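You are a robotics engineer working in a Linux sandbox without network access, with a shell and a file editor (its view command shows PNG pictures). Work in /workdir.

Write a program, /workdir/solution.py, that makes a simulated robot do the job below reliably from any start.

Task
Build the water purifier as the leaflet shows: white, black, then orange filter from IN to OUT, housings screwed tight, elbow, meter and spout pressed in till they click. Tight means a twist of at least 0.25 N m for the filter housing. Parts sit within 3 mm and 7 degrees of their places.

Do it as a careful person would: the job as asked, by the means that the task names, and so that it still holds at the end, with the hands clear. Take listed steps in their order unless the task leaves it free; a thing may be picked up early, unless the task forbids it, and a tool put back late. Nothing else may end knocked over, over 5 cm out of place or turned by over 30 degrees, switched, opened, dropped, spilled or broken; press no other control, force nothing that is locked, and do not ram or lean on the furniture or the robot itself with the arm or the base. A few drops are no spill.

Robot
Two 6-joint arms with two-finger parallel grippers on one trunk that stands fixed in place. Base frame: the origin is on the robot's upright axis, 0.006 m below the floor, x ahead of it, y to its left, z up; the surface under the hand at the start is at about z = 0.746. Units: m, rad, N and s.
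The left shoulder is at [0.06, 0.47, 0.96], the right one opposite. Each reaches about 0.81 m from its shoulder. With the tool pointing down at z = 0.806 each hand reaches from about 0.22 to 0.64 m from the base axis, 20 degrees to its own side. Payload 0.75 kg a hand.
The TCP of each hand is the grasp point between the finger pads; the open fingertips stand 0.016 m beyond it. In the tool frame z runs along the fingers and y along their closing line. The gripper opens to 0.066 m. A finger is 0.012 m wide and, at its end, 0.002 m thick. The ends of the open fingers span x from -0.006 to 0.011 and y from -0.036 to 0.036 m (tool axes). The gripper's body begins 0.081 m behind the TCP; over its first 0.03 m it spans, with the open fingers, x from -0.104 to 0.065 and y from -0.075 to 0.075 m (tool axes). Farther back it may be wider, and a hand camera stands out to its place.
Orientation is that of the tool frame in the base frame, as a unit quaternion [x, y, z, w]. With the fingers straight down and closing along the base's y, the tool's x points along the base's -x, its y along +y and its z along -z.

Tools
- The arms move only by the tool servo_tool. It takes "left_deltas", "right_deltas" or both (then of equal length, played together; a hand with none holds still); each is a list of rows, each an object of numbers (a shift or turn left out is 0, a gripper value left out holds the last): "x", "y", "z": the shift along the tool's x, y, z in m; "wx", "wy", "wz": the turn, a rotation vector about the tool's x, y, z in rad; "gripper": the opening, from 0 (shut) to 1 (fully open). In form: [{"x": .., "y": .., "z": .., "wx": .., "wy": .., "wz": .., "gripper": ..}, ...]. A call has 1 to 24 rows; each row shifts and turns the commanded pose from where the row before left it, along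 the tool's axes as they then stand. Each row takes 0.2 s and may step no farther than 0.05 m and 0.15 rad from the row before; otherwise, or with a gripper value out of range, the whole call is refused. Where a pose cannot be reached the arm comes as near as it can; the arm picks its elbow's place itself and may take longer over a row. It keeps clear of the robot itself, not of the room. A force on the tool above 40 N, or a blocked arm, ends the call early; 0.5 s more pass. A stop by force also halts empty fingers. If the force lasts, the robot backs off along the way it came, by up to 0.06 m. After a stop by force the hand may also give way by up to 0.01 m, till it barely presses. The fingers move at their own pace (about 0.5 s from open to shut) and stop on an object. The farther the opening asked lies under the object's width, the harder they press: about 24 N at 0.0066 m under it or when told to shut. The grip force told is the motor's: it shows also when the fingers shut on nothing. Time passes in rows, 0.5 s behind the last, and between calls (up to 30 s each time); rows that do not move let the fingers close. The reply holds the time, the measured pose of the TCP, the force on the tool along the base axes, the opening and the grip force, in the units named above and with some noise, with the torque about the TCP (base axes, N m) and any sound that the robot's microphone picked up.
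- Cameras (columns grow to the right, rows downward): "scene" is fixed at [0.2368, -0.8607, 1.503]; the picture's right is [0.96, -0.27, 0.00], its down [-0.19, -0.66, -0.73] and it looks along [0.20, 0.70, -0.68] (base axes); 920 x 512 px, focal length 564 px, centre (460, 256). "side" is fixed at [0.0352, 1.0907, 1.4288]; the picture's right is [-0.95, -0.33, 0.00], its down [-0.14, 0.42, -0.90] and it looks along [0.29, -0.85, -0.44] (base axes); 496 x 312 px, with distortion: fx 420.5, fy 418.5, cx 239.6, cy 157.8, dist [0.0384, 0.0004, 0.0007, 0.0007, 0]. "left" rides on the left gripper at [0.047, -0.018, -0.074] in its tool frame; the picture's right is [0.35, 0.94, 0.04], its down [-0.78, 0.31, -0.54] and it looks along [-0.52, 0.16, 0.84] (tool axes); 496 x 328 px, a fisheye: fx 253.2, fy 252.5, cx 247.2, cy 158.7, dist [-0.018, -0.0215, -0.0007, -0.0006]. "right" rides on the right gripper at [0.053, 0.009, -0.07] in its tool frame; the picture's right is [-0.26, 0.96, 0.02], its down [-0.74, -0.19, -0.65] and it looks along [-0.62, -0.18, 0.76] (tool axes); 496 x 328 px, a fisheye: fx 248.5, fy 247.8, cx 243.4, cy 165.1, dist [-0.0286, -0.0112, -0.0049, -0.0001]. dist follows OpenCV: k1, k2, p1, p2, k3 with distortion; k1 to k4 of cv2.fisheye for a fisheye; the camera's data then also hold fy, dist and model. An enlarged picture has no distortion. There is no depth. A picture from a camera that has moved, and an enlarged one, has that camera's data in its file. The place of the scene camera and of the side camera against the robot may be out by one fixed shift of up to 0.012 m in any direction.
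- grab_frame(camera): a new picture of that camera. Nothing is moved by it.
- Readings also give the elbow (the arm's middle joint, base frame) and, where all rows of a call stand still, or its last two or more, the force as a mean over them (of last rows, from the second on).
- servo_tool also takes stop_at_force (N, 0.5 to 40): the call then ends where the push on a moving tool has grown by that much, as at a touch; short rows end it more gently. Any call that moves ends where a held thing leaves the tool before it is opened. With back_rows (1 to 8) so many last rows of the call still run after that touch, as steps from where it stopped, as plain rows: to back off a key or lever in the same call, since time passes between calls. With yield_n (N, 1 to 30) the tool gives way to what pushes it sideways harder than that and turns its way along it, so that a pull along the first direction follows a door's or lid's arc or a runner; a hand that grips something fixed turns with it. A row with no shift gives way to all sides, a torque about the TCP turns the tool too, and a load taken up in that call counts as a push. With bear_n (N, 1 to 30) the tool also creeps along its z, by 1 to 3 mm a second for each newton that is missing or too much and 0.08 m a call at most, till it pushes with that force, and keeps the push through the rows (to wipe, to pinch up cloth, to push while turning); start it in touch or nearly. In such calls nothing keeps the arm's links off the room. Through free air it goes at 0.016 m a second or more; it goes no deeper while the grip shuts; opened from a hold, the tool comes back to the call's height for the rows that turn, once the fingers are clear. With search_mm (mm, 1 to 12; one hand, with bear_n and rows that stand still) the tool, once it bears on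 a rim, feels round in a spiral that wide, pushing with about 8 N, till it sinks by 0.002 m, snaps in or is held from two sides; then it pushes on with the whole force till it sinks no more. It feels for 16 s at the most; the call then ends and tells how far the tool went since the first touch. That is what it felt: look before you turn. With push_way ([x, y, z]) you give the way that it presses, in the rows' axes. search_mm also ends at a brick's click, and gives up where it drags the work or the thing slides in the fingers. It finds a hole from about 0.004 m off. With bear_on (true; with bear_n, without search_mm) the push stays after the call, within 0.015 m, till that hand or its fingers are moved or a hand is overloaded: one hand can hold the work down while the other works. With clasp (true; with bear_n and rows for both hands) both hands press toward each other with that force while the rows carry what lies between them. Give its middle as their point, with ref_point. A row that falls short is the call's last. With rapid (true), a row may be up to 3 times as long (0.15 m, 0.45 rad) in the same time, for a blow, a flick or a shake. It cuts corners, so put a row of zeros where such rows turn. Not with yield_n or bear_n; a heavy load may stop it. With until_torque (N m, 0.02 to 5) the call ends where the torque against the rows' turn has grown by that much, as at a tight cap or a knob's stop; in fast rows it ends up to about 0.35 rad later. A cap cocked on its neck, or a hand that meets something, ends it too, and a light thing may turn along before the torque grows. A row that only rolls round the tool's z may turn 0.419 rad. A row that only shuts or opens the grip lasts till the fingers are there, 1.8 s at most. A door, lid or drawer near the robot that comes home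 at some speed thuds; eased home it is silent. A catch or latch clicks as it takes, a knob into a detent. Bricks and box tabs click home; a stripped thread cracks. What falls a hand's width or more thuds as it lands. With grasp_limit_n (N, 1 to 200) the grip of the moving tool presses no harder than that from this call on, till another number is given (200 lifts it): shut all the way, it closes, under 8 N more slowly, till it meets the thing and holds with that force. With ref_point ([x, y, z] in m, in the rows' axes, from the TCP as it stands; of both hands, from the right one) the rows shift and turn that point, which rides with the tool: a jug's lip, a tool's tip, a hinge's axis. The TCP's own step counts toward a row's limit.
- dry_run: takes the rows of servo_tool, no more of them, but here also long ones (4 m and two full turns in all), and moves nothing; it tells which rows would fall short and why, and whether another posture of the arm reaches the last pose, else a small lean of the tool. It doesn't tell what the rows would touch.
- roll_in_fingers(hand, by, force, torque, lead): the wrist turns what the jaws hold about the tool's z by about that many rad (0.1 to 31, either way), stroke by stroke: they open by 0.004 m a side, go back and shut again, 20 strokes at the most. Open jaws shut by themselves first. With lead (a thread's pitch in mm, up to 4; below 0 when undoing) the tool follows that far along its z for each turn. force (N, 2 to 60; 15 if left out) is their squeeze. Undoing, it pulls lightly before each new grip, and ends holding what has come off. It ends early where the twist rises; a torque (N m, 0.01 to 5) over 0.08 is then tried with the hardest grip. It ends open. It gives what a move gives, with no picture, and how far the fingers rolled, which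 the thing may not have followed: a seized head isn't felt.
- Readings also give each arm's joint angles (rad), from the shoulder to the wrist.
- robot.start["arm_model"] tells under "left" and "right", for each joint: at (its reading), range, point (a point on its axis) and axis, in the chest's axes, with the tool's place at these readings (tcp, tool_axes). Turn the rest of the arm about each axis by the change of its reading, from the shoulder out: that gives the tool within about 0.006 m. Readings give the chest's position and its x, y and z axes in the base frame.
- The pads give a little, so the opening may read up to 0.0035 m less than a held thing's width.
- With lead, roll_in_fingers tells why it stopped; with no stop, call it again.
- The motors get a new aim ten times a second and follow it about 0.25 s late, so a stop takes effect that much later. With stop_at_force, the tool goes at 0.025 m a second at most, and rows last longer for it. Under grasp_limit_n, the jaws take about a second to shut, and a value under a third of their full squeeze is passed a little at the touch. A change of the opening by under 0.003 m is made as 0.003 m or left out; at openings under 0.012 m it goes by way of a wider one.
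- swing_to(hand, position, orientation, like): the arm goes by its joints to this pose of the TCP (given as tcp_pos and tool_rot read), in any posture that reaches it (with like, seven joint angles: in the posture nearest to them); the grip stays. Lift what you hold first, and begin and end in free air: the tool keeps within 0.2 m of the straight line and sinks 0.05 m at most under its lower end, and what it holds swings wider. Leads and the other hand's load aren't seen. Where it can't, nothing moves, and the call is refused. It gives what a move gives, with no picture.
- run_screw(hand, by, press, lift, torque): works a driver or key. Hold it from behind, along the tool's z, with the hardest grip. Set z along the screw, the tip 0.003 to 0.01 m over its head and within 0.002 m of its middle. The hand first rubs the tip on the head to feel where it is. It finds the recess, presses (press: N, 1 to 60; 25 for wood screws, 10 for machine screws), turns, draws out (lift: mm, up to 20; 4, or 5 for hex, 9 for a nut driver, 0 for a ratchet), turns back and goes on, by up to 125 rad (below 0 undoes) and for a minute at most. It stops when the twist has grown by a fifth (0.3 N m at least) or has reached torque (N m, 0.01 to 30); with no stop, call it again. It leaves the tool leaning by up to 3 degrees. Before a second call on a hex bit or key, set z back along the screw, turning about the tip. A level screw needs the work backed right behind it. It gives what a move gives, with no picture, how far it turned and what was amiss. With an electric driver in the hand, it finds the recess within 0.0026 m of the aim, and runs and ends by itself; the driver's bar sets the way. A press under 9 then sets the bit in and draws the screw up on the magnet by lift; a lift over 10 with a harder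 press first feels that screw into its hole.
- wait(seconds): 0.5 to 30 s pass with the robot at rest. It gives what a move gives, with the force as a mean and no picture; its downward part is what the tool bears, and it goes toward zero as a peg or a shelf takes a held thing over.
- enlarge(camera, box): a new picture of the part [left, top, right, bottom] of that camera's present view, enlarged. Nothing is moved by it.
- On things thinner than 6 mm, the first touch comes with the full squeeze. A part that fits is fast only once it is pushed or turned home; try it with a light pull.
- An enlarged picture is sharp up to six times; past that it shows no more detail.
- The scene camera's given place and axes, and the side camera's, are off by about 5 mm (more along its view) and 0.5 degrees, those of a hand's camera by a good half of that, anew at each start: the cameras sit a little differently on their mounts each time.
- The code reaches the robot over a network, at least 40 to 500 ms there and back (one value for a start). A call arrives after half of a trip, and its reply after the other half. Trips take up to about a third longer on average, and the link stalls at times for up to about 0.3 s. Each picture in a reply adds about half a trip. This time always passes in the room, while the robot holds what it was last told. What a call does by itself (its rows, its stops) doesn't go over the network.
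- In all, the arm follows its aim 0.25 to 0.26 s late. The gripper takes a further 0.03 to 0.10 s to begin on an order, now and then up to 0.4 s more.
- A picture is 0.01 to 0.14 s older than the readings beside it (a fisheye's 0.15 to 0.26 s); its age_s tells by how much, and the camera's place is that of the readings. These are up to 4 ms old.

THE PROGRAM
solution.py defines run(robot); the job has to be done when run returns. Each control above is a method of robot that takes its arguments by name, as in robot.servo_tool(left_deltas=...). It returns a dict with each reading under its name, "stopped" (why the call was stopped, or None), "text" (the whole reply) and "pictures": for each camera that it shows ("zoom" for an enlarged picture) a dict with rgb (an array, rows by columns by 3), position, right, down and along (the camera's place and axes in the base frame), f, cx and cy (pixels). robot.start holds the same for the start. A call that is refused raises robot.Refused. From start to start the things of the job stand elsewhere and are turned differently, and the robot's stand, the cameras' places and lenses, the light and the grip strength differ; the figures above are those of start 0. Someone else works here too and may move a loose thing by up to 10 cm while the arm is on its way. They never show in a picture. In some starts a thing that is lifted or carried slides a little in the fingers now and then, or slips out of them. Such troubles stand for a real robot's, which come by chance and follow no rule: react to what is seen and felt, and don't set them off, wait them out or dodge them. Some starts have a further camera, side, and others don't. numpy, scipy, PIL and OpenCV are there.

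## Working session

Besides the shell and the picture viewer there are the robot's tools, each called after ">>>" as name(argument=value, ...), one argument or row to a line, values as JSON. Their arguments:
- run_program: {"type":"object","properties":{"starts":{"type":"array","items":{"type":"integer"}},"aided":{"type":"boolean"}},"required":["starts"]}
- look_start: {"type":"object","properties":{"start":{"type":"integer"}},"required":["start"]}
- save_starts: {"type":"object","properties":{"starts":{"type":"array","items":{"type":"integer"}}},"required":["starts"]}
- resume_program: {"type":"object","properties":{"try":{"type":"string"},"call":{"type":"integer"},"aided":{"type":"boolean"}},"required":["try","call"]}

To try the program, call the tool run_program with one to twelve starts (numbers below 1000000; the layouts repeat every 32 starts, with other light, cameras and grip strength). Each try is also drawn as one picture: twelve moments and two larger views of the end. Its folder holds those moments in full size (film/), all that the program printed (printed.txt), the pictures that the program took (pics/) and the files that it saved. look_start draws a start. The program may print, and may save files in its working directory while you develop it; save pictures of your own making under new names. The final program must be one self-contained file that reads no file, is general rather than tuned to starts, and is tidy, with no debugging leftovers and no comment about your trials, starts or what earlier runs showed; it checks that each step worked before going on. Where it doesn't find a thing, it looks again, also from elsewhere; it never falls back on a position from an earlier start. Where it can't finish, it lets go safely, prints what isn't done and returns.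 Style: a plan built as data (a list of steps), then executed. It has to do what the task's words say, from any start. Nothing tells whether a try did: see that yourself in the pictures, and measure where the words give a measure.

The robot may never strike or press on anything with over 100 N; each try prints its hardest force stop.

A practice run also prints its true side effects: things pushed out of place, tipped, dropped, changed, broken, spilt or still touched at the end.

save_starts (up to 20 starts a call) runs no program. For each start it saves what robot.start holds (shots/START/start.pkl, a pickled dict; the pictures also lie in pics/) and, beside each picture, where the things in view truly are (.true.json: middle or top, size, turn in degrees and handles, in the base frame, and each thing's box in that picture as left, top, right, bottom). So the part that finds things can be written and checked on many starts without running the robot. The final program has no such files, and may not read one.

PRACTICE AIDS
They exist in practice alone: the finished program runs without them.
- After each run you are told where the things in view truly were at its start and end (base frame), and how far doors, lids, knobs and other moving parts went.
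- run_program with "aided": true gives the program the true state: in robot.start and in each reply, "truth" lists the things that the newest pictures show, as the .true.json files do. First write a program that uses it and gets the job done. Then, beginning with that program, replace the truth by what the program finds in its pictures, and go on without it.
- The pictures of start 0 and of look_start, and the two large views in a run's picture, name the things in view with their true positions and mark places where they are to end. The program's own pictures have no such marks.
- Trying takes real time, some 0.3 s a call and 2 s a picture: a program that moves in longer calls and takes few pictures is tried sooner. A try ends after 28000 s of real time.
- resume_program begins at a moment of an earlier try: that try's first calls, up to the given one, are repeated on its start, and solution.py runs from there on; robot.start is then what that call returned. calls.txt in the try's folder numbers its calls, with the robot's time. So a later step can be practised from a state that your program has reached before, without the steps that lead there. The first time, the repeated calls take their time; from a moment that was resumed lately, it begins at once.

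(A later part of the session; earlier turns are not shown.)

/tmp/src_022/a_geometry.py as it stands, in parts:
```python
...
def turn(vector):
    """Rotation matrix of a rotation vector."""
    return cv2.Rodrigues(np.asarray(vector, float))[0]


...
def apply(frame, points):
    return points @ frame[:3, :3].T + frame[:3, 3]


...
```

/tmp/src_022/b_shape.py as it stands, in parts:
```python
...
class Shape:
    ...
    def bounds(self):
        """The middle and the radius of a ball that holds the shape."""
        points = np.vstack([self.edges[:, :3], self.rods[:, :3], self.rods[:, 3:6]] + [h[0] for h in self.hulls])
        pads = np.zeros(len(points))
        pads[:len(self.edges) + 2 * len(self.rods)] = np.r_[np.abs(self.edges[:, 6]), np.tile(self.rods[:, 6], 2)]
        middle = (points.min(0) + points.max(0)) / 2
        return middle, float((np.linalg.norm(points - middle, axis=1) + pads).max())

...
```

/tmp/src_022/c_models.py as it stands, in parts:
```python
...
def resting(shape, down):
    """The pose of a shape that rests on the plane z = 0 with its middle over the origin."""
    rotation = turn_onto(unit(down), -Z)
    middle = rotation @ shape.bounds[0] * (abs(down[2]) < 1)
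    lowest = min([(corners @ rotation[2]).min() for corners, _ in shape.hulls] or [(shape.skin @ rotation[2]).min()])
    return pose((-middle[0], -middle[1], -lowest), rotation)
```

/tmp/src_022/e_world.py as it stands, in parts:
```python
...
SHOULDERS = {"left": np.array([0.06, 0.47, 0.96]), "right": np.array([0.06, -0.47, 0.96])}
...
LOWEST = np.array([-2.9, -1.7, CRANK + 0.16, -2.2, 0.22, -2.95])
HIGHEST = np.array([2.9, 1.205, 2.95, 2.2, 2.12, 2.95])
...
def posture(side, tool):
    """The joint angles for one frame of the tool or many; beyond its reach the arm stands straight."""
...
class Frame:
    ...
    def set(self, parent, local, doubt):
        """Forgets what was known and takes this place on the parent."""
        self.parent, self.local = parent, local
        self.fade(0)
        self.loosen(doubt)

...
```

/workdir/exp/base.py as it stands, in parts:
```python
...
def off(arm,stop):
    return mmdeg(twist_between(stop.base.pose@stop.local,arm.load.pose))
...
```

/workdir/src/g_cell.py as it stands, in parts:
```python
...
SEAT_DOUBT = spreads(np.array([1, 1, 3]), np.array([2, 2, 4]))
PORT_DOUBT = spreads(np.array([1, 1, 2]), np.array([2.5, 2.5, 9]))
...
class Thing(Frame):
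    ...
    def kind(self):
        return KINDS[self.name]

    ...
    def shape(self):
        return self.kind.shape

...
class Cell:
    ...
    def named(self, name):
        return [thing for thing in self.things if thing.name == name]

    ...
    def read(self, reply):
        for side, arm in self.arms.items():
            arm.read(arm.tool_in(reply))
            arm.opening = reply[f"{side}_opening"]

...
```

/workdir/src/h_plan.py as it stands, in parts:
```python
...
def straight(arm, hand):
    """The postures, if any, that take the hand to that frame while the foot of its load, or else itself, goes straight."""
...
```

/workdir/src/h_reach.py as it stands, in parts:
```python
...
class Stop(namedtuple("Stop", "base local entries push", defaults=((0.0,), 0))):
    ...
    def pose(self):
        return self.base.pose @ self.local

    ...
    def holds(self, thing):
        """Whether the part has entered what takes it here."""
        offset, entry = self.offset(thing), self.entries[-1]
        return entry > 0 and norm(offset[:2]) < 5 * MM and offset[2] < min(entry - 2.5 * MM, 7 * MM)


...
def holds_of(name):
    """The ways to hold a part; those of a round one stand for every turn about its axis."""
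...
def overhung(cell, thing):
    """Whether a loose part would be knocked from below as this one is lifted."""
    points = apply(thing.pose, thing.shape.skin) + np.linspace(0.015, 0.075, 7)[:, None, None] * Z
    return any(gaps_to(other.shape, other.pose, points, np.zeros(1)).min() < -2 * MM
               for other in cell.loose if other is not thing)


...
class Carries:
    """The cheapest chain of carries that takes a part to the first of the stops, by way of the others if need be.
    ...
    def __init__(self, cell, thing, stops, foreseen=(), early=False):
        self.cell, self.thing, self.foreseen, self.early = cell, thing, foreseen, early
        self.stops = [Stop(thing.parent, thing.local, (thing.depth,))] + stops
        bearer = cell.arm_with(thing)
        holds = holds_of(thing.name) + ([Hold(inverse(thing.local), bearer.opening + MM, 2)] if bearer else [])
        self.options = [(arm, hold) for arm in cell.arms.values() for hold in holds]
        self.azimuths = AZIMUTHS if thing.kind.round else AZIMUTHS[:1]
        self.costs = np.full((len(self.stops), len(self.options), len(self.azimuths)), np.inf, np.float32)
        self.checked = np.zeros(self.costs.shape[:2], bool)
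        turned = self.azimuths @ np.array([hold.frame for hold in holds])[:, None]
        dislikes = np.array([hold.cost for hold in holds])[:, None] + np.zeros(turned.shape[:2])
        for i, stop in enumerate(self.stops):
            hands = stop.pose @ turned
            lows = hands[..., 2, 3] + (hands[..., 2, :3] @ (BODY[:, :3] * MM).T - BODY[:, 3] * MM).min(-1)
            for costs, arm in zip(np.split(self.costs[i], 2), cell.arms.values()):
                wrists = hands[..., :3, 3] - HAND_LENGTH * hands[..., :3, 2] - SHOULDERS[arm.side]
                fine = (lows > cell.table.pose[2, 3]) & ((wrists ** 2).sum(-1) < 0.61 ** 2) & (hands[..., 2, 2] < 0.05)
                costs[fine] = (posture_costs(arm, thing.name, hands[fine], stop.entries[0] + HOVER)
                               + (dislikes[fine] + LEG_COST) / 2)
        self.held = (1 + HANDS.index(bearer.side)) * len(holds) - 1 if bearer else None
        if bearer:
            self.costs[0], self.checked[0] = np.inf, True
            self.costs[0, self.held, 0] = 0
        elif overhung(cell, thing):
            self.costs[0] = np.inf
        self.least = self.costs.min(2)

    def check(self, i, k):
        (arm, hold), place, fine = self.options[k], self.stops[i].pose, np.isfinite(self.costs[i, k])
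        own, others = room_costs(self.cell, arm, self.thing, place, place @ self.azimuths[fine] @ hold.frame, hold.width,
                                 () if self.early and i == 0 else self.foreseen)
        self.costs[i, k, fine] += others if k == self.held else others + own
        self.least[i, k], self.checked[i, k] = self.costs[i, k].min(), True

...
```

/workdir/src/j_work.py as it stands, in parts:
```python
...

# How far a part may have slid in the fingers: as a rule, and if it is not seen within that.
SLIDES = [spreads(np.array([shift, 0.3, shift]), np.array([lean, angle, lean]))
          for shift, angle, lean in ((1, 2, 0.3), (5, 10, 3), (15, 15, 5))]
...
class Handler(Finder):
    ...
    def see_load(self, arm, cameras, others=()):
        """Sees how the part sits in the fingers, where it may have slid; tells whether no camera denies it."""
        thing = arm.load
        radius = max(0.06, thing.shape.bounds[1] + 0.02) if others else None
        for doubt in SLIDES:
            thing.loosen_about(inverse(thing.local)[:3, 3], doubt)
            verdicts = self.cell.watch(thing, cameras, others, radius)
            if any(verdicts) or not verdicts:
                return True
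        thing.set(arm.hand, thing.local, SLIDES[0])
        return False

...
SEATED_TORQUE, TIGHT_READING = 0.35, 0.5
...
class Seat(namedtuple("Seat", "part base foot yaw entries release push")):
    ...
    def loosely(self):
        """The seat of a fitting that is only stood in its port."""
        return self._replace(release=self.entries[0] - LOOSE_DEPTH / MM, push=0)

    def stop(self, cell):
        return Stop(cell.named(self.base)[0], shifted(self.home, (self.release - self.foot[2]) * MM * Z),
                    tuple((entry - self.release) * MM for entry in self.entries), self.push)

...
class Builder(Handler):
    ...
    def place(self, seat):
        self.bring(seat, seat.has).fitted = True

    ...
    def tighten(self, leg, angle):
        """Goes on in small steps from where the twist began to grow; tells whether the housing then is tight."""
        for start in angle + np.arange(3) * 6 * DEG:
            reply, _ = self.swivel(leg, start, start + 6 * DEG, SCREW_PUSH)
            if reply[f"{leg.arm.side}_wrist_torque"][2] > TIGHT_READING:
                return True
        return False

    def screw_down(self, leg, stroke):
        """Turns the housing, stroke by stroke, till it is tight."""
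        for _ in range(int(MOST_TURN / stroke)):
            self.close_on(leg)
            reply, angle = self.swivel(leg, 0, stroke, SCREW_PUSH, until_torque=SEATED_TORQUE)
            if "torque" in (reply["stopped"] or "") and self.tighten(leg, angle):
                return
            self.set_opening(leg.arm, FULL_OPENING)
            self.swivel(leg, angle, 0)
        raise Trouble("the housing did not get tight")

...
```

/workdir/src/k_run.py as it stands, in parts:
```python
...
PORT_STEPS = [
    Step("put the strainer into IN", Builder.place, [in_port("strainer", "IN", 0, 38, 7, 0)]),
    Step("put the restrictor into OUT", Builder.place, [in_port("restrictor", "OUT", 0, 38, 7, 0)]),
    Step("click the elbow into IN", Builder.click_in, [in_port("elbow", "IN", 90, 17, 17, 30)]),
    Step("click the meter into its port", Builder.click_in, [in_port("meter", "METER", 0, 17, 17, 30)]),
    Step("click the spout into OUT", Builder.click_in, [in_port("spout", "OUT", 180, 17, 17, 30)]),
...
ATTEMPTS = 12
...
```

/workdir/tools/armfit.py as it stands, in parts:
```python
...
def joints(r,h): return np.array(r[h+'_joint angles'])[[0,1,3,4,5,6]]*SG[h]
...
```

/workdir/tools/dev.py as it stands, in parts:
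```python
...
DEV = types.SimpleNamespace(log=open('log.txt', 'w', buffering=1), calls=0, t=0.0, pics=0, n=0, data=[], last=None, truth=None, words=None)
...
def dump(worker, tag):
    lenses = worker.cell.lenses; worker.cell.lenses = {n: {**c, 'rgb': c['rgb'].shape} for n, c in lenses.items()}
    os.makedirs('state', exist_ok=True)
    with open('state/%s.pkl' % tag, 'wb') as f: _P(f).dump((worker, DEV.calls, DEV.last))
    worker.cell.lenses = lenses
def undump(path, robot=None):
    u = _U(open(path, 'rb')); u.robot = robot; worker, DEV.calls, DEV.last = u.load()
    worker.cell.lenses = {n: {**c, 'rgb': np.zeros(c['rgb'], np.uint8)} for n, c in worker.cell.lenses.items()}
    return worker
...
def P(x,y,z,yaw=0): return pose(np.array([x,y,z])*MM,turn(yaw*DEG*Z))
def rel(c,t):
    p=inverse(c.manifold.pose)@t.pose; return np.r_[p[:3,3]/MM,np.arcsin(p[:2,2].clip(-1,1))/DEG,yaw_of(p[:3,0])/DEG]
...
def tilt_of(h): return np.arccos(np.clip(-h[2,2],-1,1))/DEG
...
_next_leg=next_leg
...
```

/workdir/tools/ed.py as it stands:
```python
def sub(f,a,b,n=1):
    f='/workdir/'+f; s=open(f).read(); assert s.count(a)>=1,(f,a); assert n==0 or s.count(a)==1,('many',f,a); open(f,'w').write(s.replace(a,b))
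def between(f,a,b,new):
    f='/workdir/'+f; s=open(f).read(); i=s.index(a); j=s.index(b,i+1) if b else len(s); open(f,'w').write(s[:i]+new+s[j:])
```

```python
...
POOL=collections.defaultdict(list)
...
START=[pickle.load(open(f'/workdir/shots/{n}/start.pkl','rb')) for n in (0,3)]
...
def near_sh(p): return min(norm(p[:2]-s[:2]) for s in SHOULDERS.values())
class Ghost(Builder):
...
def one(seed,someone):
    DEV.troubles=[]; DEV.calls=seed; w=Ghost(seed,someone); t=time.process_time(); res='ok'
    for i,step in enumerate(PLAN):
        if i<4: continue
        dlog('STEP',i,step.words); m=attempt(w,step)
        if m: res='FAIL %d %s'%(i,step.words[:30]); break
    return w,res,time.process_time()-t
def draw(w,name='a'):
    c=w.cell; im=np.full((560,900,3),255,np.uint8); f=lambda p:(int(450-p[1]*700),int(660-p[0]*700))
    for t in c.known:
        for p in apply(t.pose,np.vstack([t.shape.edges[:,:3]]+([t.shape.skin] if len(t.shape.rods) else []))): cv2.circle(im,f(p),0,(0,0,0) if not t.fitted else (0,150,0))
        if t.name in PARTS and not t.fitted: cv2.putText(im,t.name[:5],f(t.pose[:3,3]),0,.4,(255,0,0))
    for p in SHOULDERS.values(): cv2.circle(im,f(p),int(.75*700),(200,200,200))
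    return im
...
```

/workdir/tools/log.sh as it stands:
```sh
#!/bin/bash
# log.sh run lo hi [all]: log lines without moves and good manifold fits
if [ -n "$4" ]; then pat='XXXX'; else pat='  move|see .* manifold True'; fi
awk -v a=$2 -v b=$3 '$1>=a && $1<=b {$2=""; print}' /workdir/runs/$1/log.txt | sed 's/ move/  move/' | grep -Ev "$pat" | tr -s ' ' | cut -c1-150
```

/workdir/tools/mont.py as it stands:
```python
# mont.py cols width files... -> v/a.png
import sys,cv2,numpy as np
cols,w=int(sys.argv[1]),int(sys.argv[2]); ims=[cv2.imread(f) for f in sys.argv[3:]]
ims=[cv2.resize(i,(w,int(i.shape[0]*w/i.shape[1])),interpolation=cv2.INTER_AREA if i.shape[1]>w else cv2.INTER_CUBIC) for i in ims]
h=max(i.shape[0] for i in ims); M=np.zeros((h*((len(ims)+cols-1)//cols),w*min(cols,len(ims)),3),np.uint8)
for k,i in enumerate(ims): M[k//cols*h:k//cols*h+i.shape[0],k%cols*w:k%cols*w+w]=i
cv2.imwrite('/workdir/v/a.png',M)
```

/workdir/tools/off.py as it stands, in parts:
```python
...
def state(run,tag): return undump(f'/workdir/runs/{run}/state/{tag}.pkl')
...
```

```bash
cd /workdir && python3 - <<'E'
exec(open('tools/ed.py').read())
sub('src/j_work.py','''        for doubt in SLIDES:
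''','''        for doubt in SLIDES[1:] if arm.tries_with_load > 1 else SLIDES:
''')
sub('src/j_work.py','''# How far a part may have slid in the fingers: as a rule, and if it is not seen within that.''','''# How far a part may have slid in the fingers: as a rule, and if it is not seen within that or has missed its place.''')
sub('src/j_work.py','''            if "torque" in (reply["stopped"] or "") and self.tighten(leg, angle):
''','''            seated = reply["stopped"] or reply[f"{leg.arm.side}_wrist_torque"][2] > SEATED_TORQUE
            if seated and self.tighten(leg, angle):
''')
E
cat runs/02[136]_start*/log.txt | awk '/STOPPED/{st=1} /TURN 0>/{gsub(/[][]/," "); if(!st) h[int($NF*20)/20]++; st=0} END{for(k in h) print k,h[k]}' | sort -n | tr '\n' ';'; echo; tools/log.sh 026_start4 519 535 all | grep "TURN\|STOP\|CLOSED" | cut -c1-150; tools/log.sh 026_start4 835 925 all | grep -v " move \|manifold\| at " | cut -c1-150
```

```text
-0.05 2;0 15;0.05 116;0.1 316;0.15 328;0.2 80;0.25 6;0.45 1;
519 STOPPED stopped in row 6 (right hand): the force on the tool passed its limit at 40 N (the readings are from after the stop); the commanded pose i
519 TURN 0>135 got 31.7 right tilt 31 T [0.0, -0.65, -0.64]
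522 CLOSED housing op 58.0 of 58.6 [ 3. 0.4 3. -1.1 0.5 -1.4]
523 STOPPED stopped in row 3 (right hand): the torque grew by the amount asked; the commanded pose is now the measured one
523 TURN 0>135 got 4.1 right tilt 29 T [0.28, -0.51, -0.7]
524 TURN 4>10 got 5.7 right tilt 30 T [-0.29, 0.32, 0.91]
843 STEP 20 click the elbow into IN
843 LEG elbow 2.1 0.0s left tilt 36>40 w33 from [323.7 256.9 747. ] to [-78. 125. 24.] yaw 90 True
847 see left elbow True TWIN e0.92 c0.53 s0.82 [ 1.3 -0.8 25.8 -3.8 -11.2 0.5]
847 TROUBLE the elbow needs another hold
847 LEG elbow 4.4 0.2s left tilt 39>60 w33 from [322.4 247. 748.4] to [-78. 125. 24.] yaw 150 False
850 see left elbow True e0.91 c0.70 s0.99 [ 0. 1.2 0.5 -0.4 0.2 1.3]
852 see left elbow True e0.93 c0.74 s0.99 [ 0.1 0.3 0.7 -0.1 0. 0.1]
856 CLOSED elbow op 30.0 of 33.0 [-0.3 -0.4 -0.2 -0.1 0.1 0. ]
860 see left elbow True e0.96 c0.75 s0.86 [-0.4 -1.5 -0. 0.7 -1.3 -2.4]
860 INHAND elbow [ 1. 0.4 0.9 -0.1 1.8 1.1]
860 LEG elbow 4.0 0.2s left held tilt 38>60 w31 from [325.2 246.8 783.5] to [-78. 125. 24.] yaw 150 False
865 see scene elbow True e0.93 c0.79 s0.93 [-0.6 0.7 0. -0.5 -1.1 0.3]
866 see side elbow True e0.89 c0.79 s0.94 [-0.2 -0. 0.2 0.6 -0.2 0.4]
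867 see left elbow True e0.93 c0.73 s0.86 [ 0.2 -0. -0.1 0.4 -1. -0. ]
867 INHAND elbow [ 0.3 -0.2 0.2 -0.7 0.6 -0.1]
884 see scene elbow True e0.89 c0.81 s0.76 [-0.4 1.1 1.5 -0.3 -1.5 -0.5]
885 see side elbow True e0.96 c0.74 s0.81 [-0.6 1.5 0.8 -0.3 -1.2 0.7]
889 see right elbow True e0.95 c0.79 s0.72 [ 0.3 -1.6 2.8 0.9 1. -0.5]
892 see right elbow True e0.89 c0.77 s0.85 [ 0.2 -0.8 0.9 -0.6 0.7 0.1]
896 see right elbow True e0.94 c0.65 s0.73 [ 1. -0. 1.8 -1. 0.8 0.1]
896 SEEN elbow True [-78.2 124.9 23. 0.4 -0.5 150.6]
896 LEG elbow 2.0 0.0s left tilt 19>20 w17 from [395.9 -10.5 815.3] to [-78. 125. 24.] yaw 90 True
901 see left elbow True e0.96 c0.70 s0.86 [-2. -1. 0.7 0.5 -0.3 -0.6]
903 see left elbow True e0.95 c0.71 s0.86 [ 0.4 -0.2 1.7 0.2 0.3 0.1]
907 CLOSED elbow op 15.8 of 17.0 [ 2.4 1.7 -1.8 -0.4 0.4 -0.1]
907 LEG elbow 2.0 0.0s left held tilt 20>20 w17 from [396.2 -10.3 815. ] to [-78. 125. 24.] yaw 90 True
912 see left elbow True e0.91 c0.57 s0.54 [ 0.4 -2. 0.8 3.7 0.5 1.9]
912 INHAND elbow [-0.6 0.3 0.7 -0.2 -2.8 1. ]
918 see scene elbow True e0.96 c0.79 s0.61 [ 0.7 0.6 -3. -6.1 2.8 -0.8]
919 see side elbow True e0.81 c0.69 s0.69 [ 0.2 -0.5 -1.7 -3.1 0.3 -1. ]
920 see left elbow True e0.90 c0.57 s0.56 [-0.1 -0.2 0.5 1.6 -0.5 1.9]
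920 INHAND elbow [-2. -0.1 -1.4 0.3 -6.7 0.8]
920 TROUBLE the elbow slid in the fingers
920 LEG elbow 2.7 0.0s left held tilt 17>11 w17 from [401.9 -5. 843.3] to [-78. 125. 24.] yaw 90 True
924 see scene elbow True e0.97 c0.82 s0.58 [-0. -0. 0. -0.6 0.6 0.5]
925 see side elbow True e0.87 c0.74 s0.65 [-0. 0.1 -0.5 -1.9 -0.2 -0.4]
```

```bash
cd /workdir && python3 - <<'E'
exec(open('tools/ed.py').read())
sub('src/j_work.py','''seated = reply["stopped"] or reply''','''seated = "torque" in (reply["stopped"] or "") or reply''')
E
for d in runs/02[36]_start*; do awk -v d=${d#runs/} '/SEEN elbow True \[ *-7[6-9]/{p=1} p&&/INHAND elbow/{n++} /CLOSED elbow/{c++} END{printf "%s:%d/%d ", d,n,c}' $d/log.txt; done; echo; tools/log.sh 026_start4 907 916 all | grep -v manifold | cut -c1-140
```

```text
023_start0:0/0 023_start12:2/4 023_start13:2/4 023_start14:2/3 023_start15:2/3 023_start2:2/3 023_start3:2/3 023_start5:2/3 023_start6:2/3 023_start8:0/3 026_start1:0/3 026_start10:0/4 026_start11:0/3 026_start32:0/3 026_start34:2/3 026_start35:2/3 026_start37:2/3 026_start4:3/3 026_start7:0/3 026_start9:3/3 
907 CLOSED elbow op 15.8 of 17.0 [ 2.4 1.7 -1.8 -0.4 0.4 -0.1]
907 LEG elbow 2.0 0.0s left held tilt 20>20 w17 from [396.2 -10.3 815. ] to [-78. 125. 24.] yaw 90 True
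908 move left 1 err [-0.7 0.4 -2.9 0.2 0.3 -0.2] F [ 7.5 -11.5 -4.2] T [0.26, 0.03, 0.03] op 15.6 push 0
908 at [-78.7 125.7 28.9 0.6 -0.8 150.7]
909 move left 1 err [-1. 0.4 -3.7 0.1 0.3 -0.1] F [ 2.8 -5.6 -6.9] T [-0.11, -0.18, -0.08] op 15.6 push 0
909 at [-79.1 125.7 34.2 0.7 -0.7 150.8]
910 move left 1 err [-1.4 1. -5. 0.2 0.4 -0.1] F [ 0.5 -1.6 -6.6] T [-0.12, -0.15, -0.1] op 15.6 push 0
910 at [-79.4 126.3 38.2 0.7 -0.8 150.8]
911 move left 2 err [-1.9 1.6 -4.9 0.4 0.4 -0.2] F [ 0.7 -1.5 -6.8] T [-0.16, -0.15, -0.06] op 15.6
911 at [-79.9 127.1 51.8 0.7 -0.9 150.7]
912 see left elbow True e0.91 c0.57 s0.54 [ 0.4 -2. 0.8 3.7 0.5 1.9]
912 INHAND elbow [-0.6 0.3 0.7 -0.2 -2.8 1. ]
915 move left 57 err [-0.3 0.1 1.8 -0.3 0. -0.2] F [ 0.2 -1.8 3.7] T [0.21, 0.1, -0.08] op 15.6
916 move left 1 err [ 0.5 0.6 -0.3 0.1 -0. -0.1] F [0.5 0.3 2.9] T [0.12, 0.17, -0.05] op 15.6
916 at [-77.4 125.7 49.7 -0.1 -0.1 89.9]
```

```bash
cd /workdir && python3 - <<'E'
exec(open('tools/ed.py').read())
sub('src/h_reach.py','''        elif overhung(cell, thing):
            self.costs[0] = np.inf
''','''        elif overhung(cell, thing):
            self.costs[0] = np.inf
        elif stops and stops[0].holds(thing) and not thing.kind.round:
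            swings = [arm.posture(stops[0].pose @ turned) - arm.posture(thing.pose @ turned) for arm in cell.arms.values()]
            self.costs[0] += np.abs(np.vstack(swings)).max(-1) > np.pi
''')
E
cat > /tmp/l2.py <<'E'
exec(open('/workdir/tools/off.py').read())
for run in '026_start4 026_start34 026_start35 026_start9 026_start37 023_start12'.split():
  w=state(run,'s19'); c=w.cell; t=c.named('elbow')[0]; seat=PORT_STEPS[2].arguments[0]
  for yaw in (150,180):
    t.set(c.manifold,P(-78,125,23,yaw),PORT_DOUBT); t.depth=.017
    cost,leg=_next_leg(c,[t],seat.loosely.stop(c)); arm=leg.arm
    arm.joints.read=arm.posture(t.pose@leg.hold.frame)-arm.joints.offsets
    print(run,yaw,'%.2f'%cost,arm.side,leg.hold.width,'%.0f'%tilt_of(t.pose@leg.hold.frame),straight(arm,leg.stop.pose@leg.hold.frame) is not None)
E
python3 /tmp/l2.py; sed -n 1,200p tools/ghost.py | head -120
```

```text
026_start4 150 2.03 left 0.017 20 True
026_start4 180 2.04 left 0.017 20 True
026_start34 150 2.03 left 0.017 20 True
026_start34 180 2.03 left 0.017 20 True
026_start35 150 2.03 left 0.017 20 True
026_start35 180 2.03 left 0.017 20 True
026_start9 150 2.03 left 0.017 20 True
026_start9 180 2.03 left 0.017 20 True
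026_start37 150 2.03 left 0.017 20 True
026_start37 180 2.03 left 0.017 20 True
023_start12 150 2.06 left 0.017 20 True
023_start12 180 2.06 left 0.017 20 True
# kinematic stand-in for the robot: perfect motion and sight; for stress-testing the planner. usage: ghost.py lo hi [someone prob] [v]
exec(open('/workdir/tools/off.py').read())
import collections
POOL=collections.defaultdict(list)
for n in range(16):
    for name,p in truth(n): POOL['filter' if 'filter' in name else 'insert' if name in INSERTS else name].append(p[:2])
START=[pickle.load(open(f'/workdir/shots/{n}/start.pkl','rb')) for n in (0,3)]
def gap_of(c,t,place):
    pts=apply(c.table.pose@place,t.shape.skin)
    g=min(o.shape.distance(apply(inverse(o.pose),pts)).min()+(.012 if o is c.holder and t.name=='elbow' else 0) for o in c.known if o is not t)
    return min([g]+[t.shape.distance(apply(inverse(c.table.pose@place)@o.pose,o.shape.skin)).min() for o in c.loose if o is not t])
def near_sh(p): return min(norm(p[:2]-s[:2]) for s in SHOULDERS.values())
class Ghost(Builder):
    def __init__(s,seed,someone):
        s.r=r=np.random.default_rng(seed); U=r.uniform
        Builder.__init__(s,types.SimpleNamespace(start=START[seed%2],Refused=ZeroDivisionError)); c=s.cell; D=spreads(.5,.1)
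        m=P(U(480,600),U(-185,125),30,U(-10,10)); c.manifold.set(c.table,m,D)
        c.leaflet.set(c.table,m@P(U(170,205),U(-60,40),-30,U(-10,10)),D)
        c.holder.set(c.table,m@P(U(-190,-65),U(260,320),-30,U(-35,35)),D)
        c.rack.set(c.table,m@P(U(-200,-175),U(-60,30),-30,U(-10,10)),D)
        for t,y in zip(c.named('ring'),(-90,0,90)): t.set(c.table,c.rack.local@P(0,y,RACK_HEIGHT),D)
        c.named('spout')[0].set(c.table,c.holder.local@P(0,-60,SOCKET_FLOOR,180),D)
        for t in c.missing:
            pool=POOL['filter' if 'filter' in t.name else 'insert' if t.name in INSERTS else t.name]
            for _ in range(3000):
                p=pool[r.integers(len(pool))]+r.normal(0,.02,2); place=pose(np.r_[p,0],turn(U(0,7)*Z))@resting(t.shape,t.kind.downs[0])
                if near_sh(p)<.75 and p[0]>.245 and gap_of(c,t,place)>.013 and apply(inverse(c.leaflet.local),np.r_[p,0])[0]<.1: break
            t.set(c.table,place,D)
        c.mark_ground(); s.move_at=r.integers(3,24) if U()<someone else -1; s.n=0; s.legs=0; s.worst=(1,None); s.rows=0
        for a in c.arms.values(): a.joints.read=s.parkings[a.side].copy()
        c.panorama=lambda n:None; c.see=lambda v,t:True
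        for t in c.things: t.real=None
    def servo(s,arm,rows,**o): return {'stopped':None}
    def set_opening(s,arm,o): arm.opening=o
    def follow(s,arm,path,push=None,**o):
        s.rows+=len(path); q=np.clip(path[-1],LOWEST-.08,HIGHEST+.08)
        if step_size(tool_at(arm.side,q),tool_at(arm.side,path[-1]))>.05: dlog('CLIPPED',path[-1])
        arm.joints.read=q; return {'stopped':None}
    def confirm(s,leg):
        t=leg.thing; c=s.cell
        if s.n==s.move_at and t in c.loose and t.name not in('ring','spout'):
            s.move_at=-1; mid=apply(t.local,t.shape.bounds[0])*(1,1,0)
            for _ in range(50):
                a=s.r.uniform(0,7); to=mid+s.r.uniform(.04,.1)*np.array([np.cos(a),np.sin(a),0]); place=pose(to,turn(s.r.uniform(-.6,.6)*Z))@pose(-mid)@t.local
                if near_sh(to)<.77 and to[0]>.24 and gap_of(c,t,place)>.012:
                    t.local=place; raise Trouble('SOMEONE moved the '+t.name)
    def approach(s,leg):
        s.n+=s.n!=s.move_at; Builder.approach(s,leg)
    def close_on(s,leg): leg.arm.opening=leg.hold.width-MM; s.legs+=1
    def see_load(s,*a): return True
    def sink(s,leg):
        leg.thing.depth=max(leg.stop.entries[0],SOCKET_DEPTH); s.glide(leg.arm,s.aim(leg,0),0); leg.thing.clicked=leg.stop.push>=30
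    def see_at(s,t,base,local): t.set(base,local,SEAT_DOUBT); return True
    def screw_down(s,leg,stroke): s.strokes=getattr(s,'strokes',[])+[round(stroke/DEG)]
    def locate(s,t,guess=None): return False
def one(seed,someone):
    DEV.troubles=[]; DEV.calls=seed; w=Ghost(seed,someone); t=time.process_time(); res='ok'
    for i,step in enumerate(PLAN):
        if i<4: continue
        dlog('STEP',i,step.words); m=attempt(w,step)
        if m: res='FAIL %d %s'%(i,step.words[:30]); break
    return w,res,time.process_time()-t
def draw(w,name='a'):
    c=w.cell; im=np.full((560,900,3),255,np.uint8); f=lambda p:(int(450-p[1]*700),int(660-p[0]*700))
    for t in c.known:
        for p in apply(t.pose,np.vstack([t.shape.edges[:,:3]]+([t.shape.skin] if len(t.shape.rods) else []))): cv2.circle(im,f(p),0,(0,0,0) if not t.fitted else (0,150,0))
        if t.name in PARTS and not t.fitted: cv2.putText(im,t.name[:5],f(t.pose[:3,3]),0,.4,(255,0,0))
    for p in SHOULDERS.values(): cv2.circle(im,f(p),int(.75*700),(200,200,200))
    return im
if __name__=='__main__' and len(sys.argv)>2:
    ATTEMPTS=6; DEV.log=open('/tmp/off/ghost%s.txt'%sys.argv[1],'w',buffering=1)
    for seed in range(int(sys.argv[1]),int(sys.argv[2])):
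        w,res,t=one(seed,float(sys.argv[3]) if len(sys.argv)>3 else 0)
        tr=collections.Counter(x.split(':')[1][:38] for x in DEV.troubles)
        print(seed,res,w.legs,getattr(w,'strokes',''),'%.0fs'%t,dict(tr) if tr else '',flush=True)
```

```bash
cd /workdir && (timeout 570 python3 tools/ghost.py 50 85 0.6 > /tmp/g_a.txt 2>&1 & timeout 570 python3 tools/ghost.py 100 135 0.6 > /tmp/g_b.txt 2>&1; wait); cat /tmp/g_a.txt /tmp/g_b.txt | wc -l; cat /tmp/g_a.txt /tmp/g_b.txt | sed "s/'SOMEONE[^,}]*//" | grep "FAIL\|': " | cut -c1-200
```

```text
38
50 FAIL 17 screw a housing tight over the 15 [65, 105] 18s {'no free way for arm': 6}
55 FAIL 13 push a plug into the orange fi 11  13s {'no hand can bring plug to its place': 6}
56 ok 26 [105, 65, 125] 33s {'black filter was hemmed in': 1, }
59 ok 27 [65, 95, 65] 44s {, 'elbow was hemmed in': 1}
66 FAIL 13 push a plug into the orange fi 10  21s {'no hand can bring plug to its place': 6}
67 ok 25 [115, 65, 155] 29s {'elbow was hemmed in': 1}
69 ok 22 [55, 75, 85] 25s {'elbow was hemmed in': 1}
105 FAIL 22 click the meter into its port 26 [95, 105, 45] 45s {, 'meter was hemmed in': 1, 'no free way for arm': 4, 'meter needs another hold': 1}
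```

```bash
cd /workdir && cat > /tmp/gh.py <<'E'
import sys; seeds=[int(a) for a in sys.argv[1:]]; sys.argv=sys.argv[:1]
exec(open('/workdir/tools/ghost.py').read()); ATTEMPTS=3
for seed in seeds:
    DEV.log=open('/tmp/off/gs%d.txt'%seed,'w',buffering=1)
    w,res,t=one(seed,.6); print(seed,res); cv2.imwrite('/tmp/off/gs%d.png'%seed,draw(w)); 
    w.cell.panorama=w.cell.see=None; w.robot=w.cell.robot=None; dump(w,'g%d'%seed)
E
(python3 /tmp/gh.py 50 55 66 & python3 /tmp/gh.py 105; wait); python3 tools/mont.py 2 800 /tmp/off/gs{50,55,66,105}.png; tail -n 8 /tmp/off/gs50.txt /tmp/off/gs105.txt | cut -c1-150
```

```text
50 FAIL 17 screw a housing tight over the
55 FAIL 13 push a plug into the orange fi
66 FAIL 13 push a plug into the orange fi
105 FAIL 22 click the meter into its port
==> /tmp/off/gs50.txt <==
  50    0.0 STEP 17 screw a housing tight over the orange filter
  50    0.0 LEG housing 3.2 0.2s left  tilt 44>50 w59 from [287.1 258.4 775.4] to [  0. -90.  11.] yaw -80 True
  50    0.0 TROUBLE no free way for the arm
  50    0.0 LEG housing 3.9 0.4s left  tilt 44>50 w59 from [287.1 258.4 775.4] to [  0. -90.  11.] yaw -80 True
  50    0.0 TROUBLE no free way for the arm
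  50    0.0 LEG housing 4.1 0.4s left  tilt 48>50 w59 from [287.1 258.4 775.4] to [  0. -90.  11.] yaw -80 True
  50    0.0 LEG housing 2.3 0.0s left held tilt 48>50 w59 from [287.1 258.4 809.4] to [  0. -90.  11.] yaw -80 True
  50    0.0 TROUBLE no free way for the arm

==> /tmp/off/gs105.txt <==
 105    0.0       at [-78.  45.  22.  -0.   0. -30.]
 105    0.0       at [-78.  45.   6.  -0.   0. -30.]
 105    0.0 TROUBLE the meter was hemmed in
 105    0.0 LEG meter 2.0 0.4s left  tilt 20>20 w38 from [468.5 385.5 766.9] to [-78.  45.   3.] yaw 150 True
 105    0.0 LEG meter 2.0 0.0s left held tilt 20>20 w38 from [468.5 385.5 800.9] to [-78.  45.   3.] yaw 150 True
 105    0.0 TROUBLE no free way for the arm
 105    0.0 LEG meter 2.0 0.1s left held tilt 20>20 w38 from [468.5 385.5 800.9] to [-78.  45.   3.] yaw 180 True
 105    0.0 TROUBLE no free way for the arm
```

View /workdir/v/a.png

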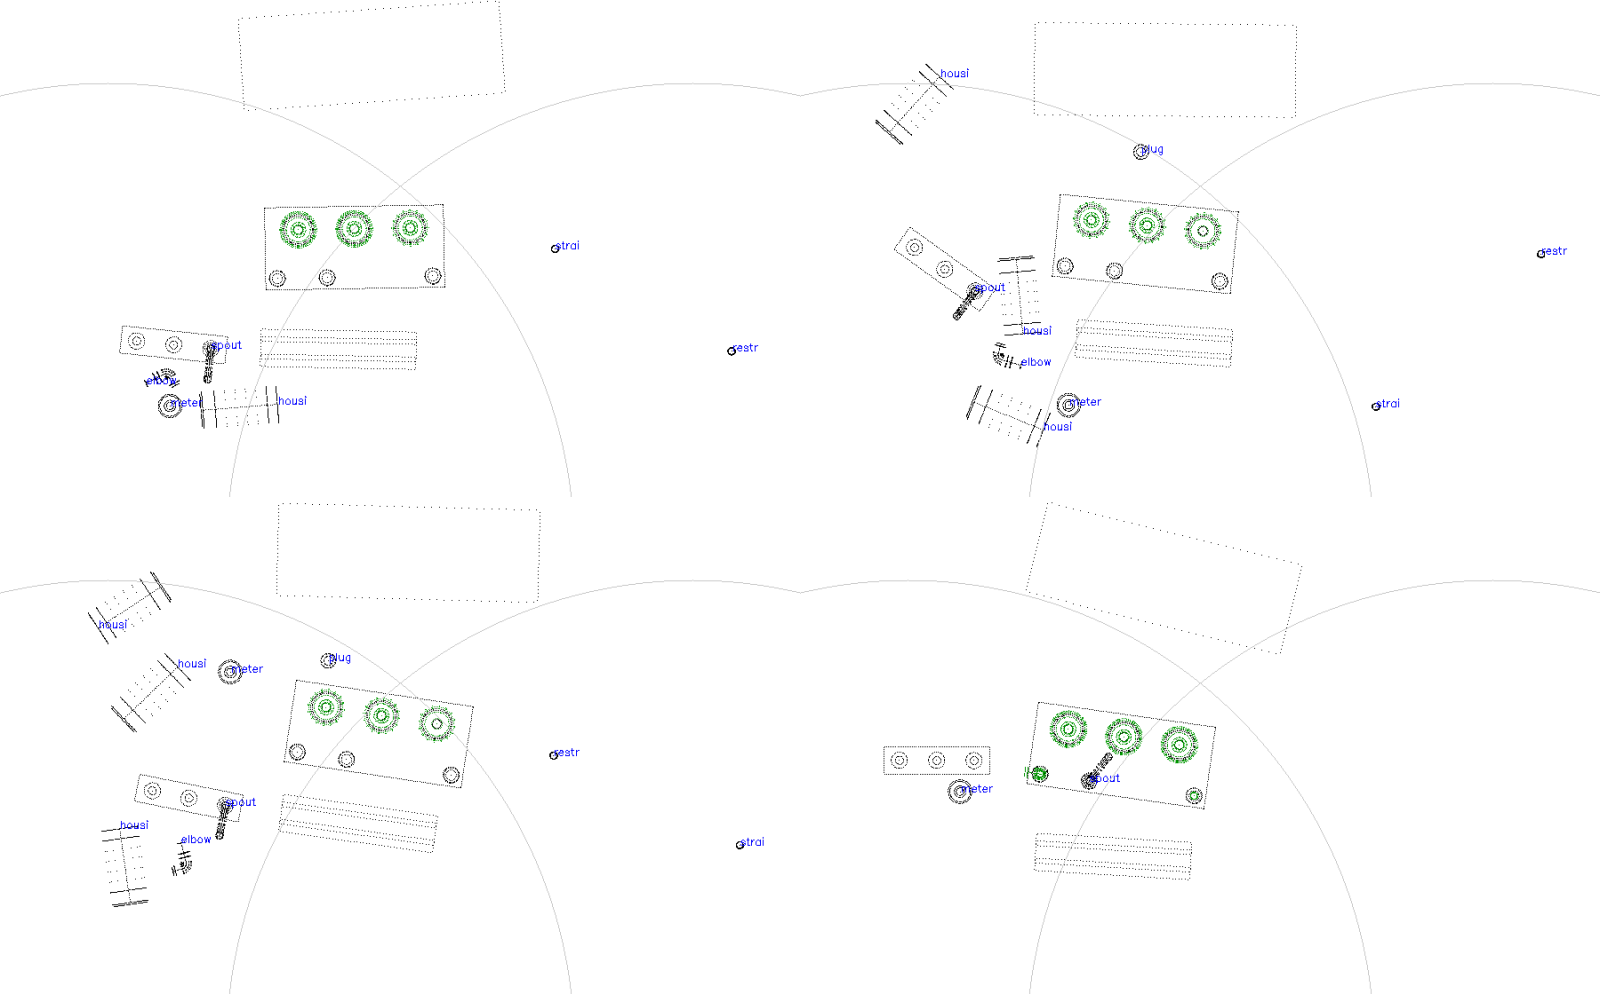

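```bash
cd /workdir && for s in 55 66; do grep -v " at \[" /tmp/off/gs$s.txt | grep "plug\|TROUBLE\|STEP 7" | cut -c1-130 | head -12; done; cat > /tmp/gh2.py <<'E'
import sys; sys.argv=sys.argv[:1]
exec(open('/workdir/tools/ghost.py').read()); ATTEMPTS=3
for seed in (55,66):
    w=Ghost(seed,0); c=w.cell
    for t in c.named('plug'):
        ca=Carries(c,t,[])
        fin=np.isfinite(ca.costs[0]).sum()
        for k in np.flatnonzero(np.isfinite(ca.least[0])): ca.check(0,k)
        print(seed,rel(c,t)[:2],'reach %.3f'%near_sh(t.middle),fin,np.isfinite(ca.costs[0]).sum(),ca.least[0].min())
import itertools
rows=[]
for n in range(16):
    fs=glob.glob(f'/workdir/runs/02[0-6]_start{n}/state/s3.pkl')
    try: c=undump(sorted(fs)[-1]).cell
    except Exception as e: print(n,e); continue
    for t in c.loose:
        r=rel(c,t)
        if r[0]>30 and abs(r[1])<200: rows.append('%d %s %s %.2f'%(n,t.name,r[:2],near_sh(t.middle)))
print('; '.join(rows))
E
python3 /tmp/gh2.py
```

```text
  55    0.0 STEP 7 set aside the parts that would get out of reach
  55    0.0 LEG plug inf 0.1s
  55    0.0 LEG plug 2.5 0.0s right  tilt 40>40 w24 from [ 595.6 -231.   754.5] to [  0.  -90.  102.5] yaw 170 True
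  55    0.0 LEG plug 2.5 0.0s right  tilt 40>40 w24 from [ 613.  -184.9  754.5] to [  0.  -90.  102.5] yaw -90 True
  55    0.0 STEP 11 push a plug into the white filter
  55    0.0 LEG plug 4.4 0.8s right  tilt 20>20 w24 from [ 595.6 -231.   754.5] to [293.6  -8.1   0. ] yaw -120 False
  55    0.0 LEG plug 4.4 0.3s right held tilt 20>20 w24 from [ 595.6 -231.   788.5] to [293.6  -8.1   0. ] yaw -120 False
  55    0.0 LEG plug 2.4 0.2s left  tilt 20>20 w24 from [293.6  -8.1 754.5] to [ 0.   0.  86.5] yaw -110 True
  55    0.0 LEG plug 2.3 0.0s left held tilt 20>20 w24 from [293.6  -8.1 788.5] to [ 0.   0.  86.5] yaw -110 True
  55    0.0 STEP 12 push a plug into the black filter
  55    0.0 LEG plug 4.5 0.4s right  tilt 30>30 w24 from [ 613.  -184.9  754.5] to [293.6  -8.1   0. ] yaw -20 False
  55    0.0 LEG plug 4.4 0.3s right held tilt 30>30 w24 from [ 613.  -184.9  788.5] to [293.6  -8.1   0. ] yaw 0 False
  66    0.0 STEP 7 set aside the parts that would get out of reach
  66    0.0 LEG plug inf 0.2s
  66    0.0 LEG plug 2.5 0.1s right  tilt 40>40 w24 from [ 573.1 -235.6  754.5] to [  0.  -90.  102.5] yaw 120 True
  66    0.0 STEP 11 push a plug into the white filter
  66    0.0 LEG plug 4.6 0.7s right  tilt 30>30 w24 from [ 491.5 -327.   754.5] to [520.9  -5.2  30. ] yaw 140 False
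  66    0.0 LEG plug 4.6 0.2s right held tilt 30>30 w24 from [ 491.5 -327.   788.5] to [520.9  -5.2  30. ] yaw 140 False
  66    0.0 LEG plug 2.5 0.2s left  tilt 40>40 w24 from [520.9  -5.2 784.5] to [ 0.   0.  86.5] yaw 30 True
  66    0.0 LEG plug 2.3 0.0s left held tilt 40>40 w24 from [520.9  -5.2 818.5] to [ 0.   0.  86.5] yaw 30 True
  66    0.0 STEP 12 push a plug into the black filter
  66    0.0 LEG plug 2.8 0.1s right  tilt 50>50 w24 from [ 573.1 -235.6  754.5] to [ 0.   0.  86.5] yaw -0 True
  66    0.0 LEG plug 2.5 0.0s right held tilt 50>50 w24 from [ 573.1 -235.6  788.5] to [ 0.   0.  86.5] yaw 0 True
  66    0.0 STEP 13 push a plug into the orange filter
55 [116.8  21.4] reach 0.740 0 0 inf
55 [  46.7 -312.8] reach 0.587 243 148 1.0771412
55 [  59.4 -265.2] reach 0.622 121 93 1.0421652
66 [ -45.2 -367.6] reach 0.455 377 148 1.0038077
66 [74.7 97.6] reach 0.714 18 0 inf
66 [  21.9 -265. ] reach 0.564 279 244 1.0038077
1 housing [109.5  94.1] 0.74; 1 white filter [  86.8 -115.9] 0.69; 1 plug [127.7 119.8] 0.71; 3 black filter [127.8 -98.8] 0.65; 3 restrictor [  77.4 -179.5] 0.58; 3 strainer [ 77.1 -20.3] 0.64; 5 housing [141.1  83.2] 0.69; 5 plug [124.6 -14.2] 0.66; 5 strainer [108.9 -82.7] 0.61; 6 housing [116.3 144.2] 0.69; 6 orange filter [122.6 -55.3] 0.74; 7 orange filter [105.2 -65.8] 0.64; 8 orange filter [105.   60.9] 0.67; 8 plug [  75.2 -123.4] 0.54; 8 plug [ 69.9 -68.9] 0.57; 8 restrictor [  70.8 -193. ] 0.51; 9 housing [131.4 155.1] 0.71; 9 housing [100.  -93.6] 0.74; 10 plug [114.9 -53. ] 0.69; 10 plug [93.  22.2] 0.70; 11 white filter [77.1 20.8] 0.60; 11 black filter [ 101.7 -146.6] 0.55; 11 plug [114.9 -25.7] 0.61; 12 plug [113. -51.] 0.62; 13 housing [ 75.5 -19.4] 0.69; 13 orange filter [ 62.2 -69.6] 0.60; 14 housing [ 74.8 191.3] 0.62; 15 housing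 [ 45.6 169.5] 0.50; 15 plug [110.3 -24. ] 0.68
```

```bash
cd /workdir && cat > /tmp/gh3.py <<'E'
import sys; sys.argv=sys.argv[:1]
exec(open('/workdir/tools/ghost.py').read())
for k,v in POOL.items(): print(k,np.round(sorted(near_sh(p) for p in v)[-6:],3).tolist())
w=Ghost(1,0); c=w.cell
for t in c.loose: t.parent=None
c.holder.parent=None
for name in ('plug','strainer','meter','elbow','housing','white filter'):
    t=c.named(name)[0]; out=[]
    for d in np.arange(.70,.80,.01):
        t.set(c.table,pose(np.r_[SHOULDERS['right'][:2]+(d,0),0],turn(1.*Z))@pose(-apply(resting(t.shape,t.kind.downs[0]),t.shape.bounds[0])*(1,1,0))@resting(t.shape,t.kind.downs[0]),SEAT_DOUBT)
        ca=Carries(c,t,[]); fin=np.isfinite(ca.costs[0]).sum()
        for k in np.flatnonzero(np.isfinite(ca.least[0])): ca.check(0,k)
        out.append('%.2f:%d/%d'%(d,np.isfinite(ca.costs[0]).sum(),fin))
    t.parent=None; print(name,*out, sorted({round(tilt_of(h.frame)) for h in holds_of(name)})[-1])
print(LOWEST,HIGHEST,c.table.pose[2,3]); print([j['range'] for j in START[0]['arm_model']['right']['joints']] if isinstance(START[0]['arm_model']['right'],dict) and 'joints' in START[0]['arm_model']['right'] else START[0]['arm_model']['right'])
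E
python3 /tmp/gh3.py; grep -n "LOWEST" -B2 -A1 src/e_world.py
```

```text
ring [0.533, 0.535, 0.549, 0.551, 0.569, 0.576]
filter [0.646, 0.652, 0.678, 0.694, 0.723, 0.742]
plug [0.68, 0.683, 0.685, 0.703, 0.719, 0.727]
insert [0.577, 0.581, 0.605, 0.614, 0.637, 0.65]
housing [0.693, 0.703, 0.712, 0.729, 0.731, 0.746]
elbow [0.504, 0.506, 0.552, 0.554, 0.559, 0.564]
meter [0.574, 0.626, 0.631, 0.655, 0.66, 0.673]
plug 0.70:16/24 0.71:13/19 0.72:9/15 0.73:3/6 0.74:0/1 0.75:0/0 0.76:0/0 0.77:0/0 0.78:0/0 0.79:0/0 0.80:0/0 180
strainer 0.70:16/24 0.71:13/19 0.72:9/15 0.73:3/6 0.74:0/1 0.75:0/0 0.76:0/0 0.77:0/0 0.78:0/0 0.79:0/0 0.80:0/0 180
meter 0.70:32/36 0.71:27/30 0.72:21/24 0.73:11/13 0.74:6/7 0.75:0/0 0.76:0/0 0.77:0/0 0.78:0/0 0.79:0/0 0.80:0/0 180
elbow 0.70:4/6 0.71:2/4 0.72:0/0 0.73:0/0 0.74:0/0 0.75:0/0 0.76:0/0 0.77:0/0 0.78:0/0 0.79:0/0 0.80:0/0 180
housing 0.70:89/97 0.71:72/75 0.72:49/50 0.73:35/35 0.74:22/22 0.75:12/12 0.76:4/4 0.77:0/0 0.78:0/0 0.79:0/0 0.80:0/0 180
white filter 0.70:111/111 0.71:96/96 0.72:82/82 0.73:57/57 0.74:41/41 0.75:24/24 0.76:10/10 0.77:0/0 0.78:0/0 0.79:0/0 0.80:0/0 180
[-2.9 -1.7  0.4 -2.2  0.2 -3. ] [2.9 1.2 3.  2.2 2.1 3. ] 0.746
{'at': [0.69307, 0.06196, 0.0, 1.44897, -0.00017, 1.64742, 0.68993], 'range': [[-3.05433, 3.05433], [-1.81514, 1.22173], [0.0, 0.0], [0.03491, 3.10669], [-3.05433, 3.05433], [-1.8326, 2.19911], [-3.05433, 3.05433]], 'point': [[0.06, -0.47, -0.048], [0.06, -0.47, 0.0], [0.06, -0.47, 0.0], [0.12, -0.4202, 0.2957], [0.2736, -0.2926, 0.3077], [0.3504, -0.2288, 0.3137], [0.3491, -0.23, 0.2089]], 'axis': [[0.0, 0.0, 1.0], [-0.6389, 0.7693, 0.0], [0.0, 0.0, 0.0], [-0.6389, 0.7693, 0.0], [0.7679, 0.6377, 0.0598], [-0.6389, 0.7693, -0.0002], [-0.0128, -0.011, -0.9999]], 'slides': [False, False, False, False, False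, False, False], 'tcp': [0.3479, -0.231, 0.114], 'tool_axes': [[-0.9999, -0.0023, 0.0121], [-0.0024, 0.9999, -0.0109], [-0.012, -0.011, -0.9999]]}
4-SHOULDERS = {"left": np.array([0.06, 0.47, 0.96]), "right": np.array([0.06, -0.47, 0.96])}
5-UPPER_ARM, CRANK, FOREARM, HAND_LENGTH = np.hypot(0.06, 0.3), np.arctan2(0.06, 0.3), 0.3, 0.1997
6:LOWEST = np.array([-2.9, -1.7, CRANK + 0.16, -2.2, 0.22, -2.95])
7-HIGHEST = np.array([2.9, 1.205, 2.95, 2.2, 2.12, 2.95])
```

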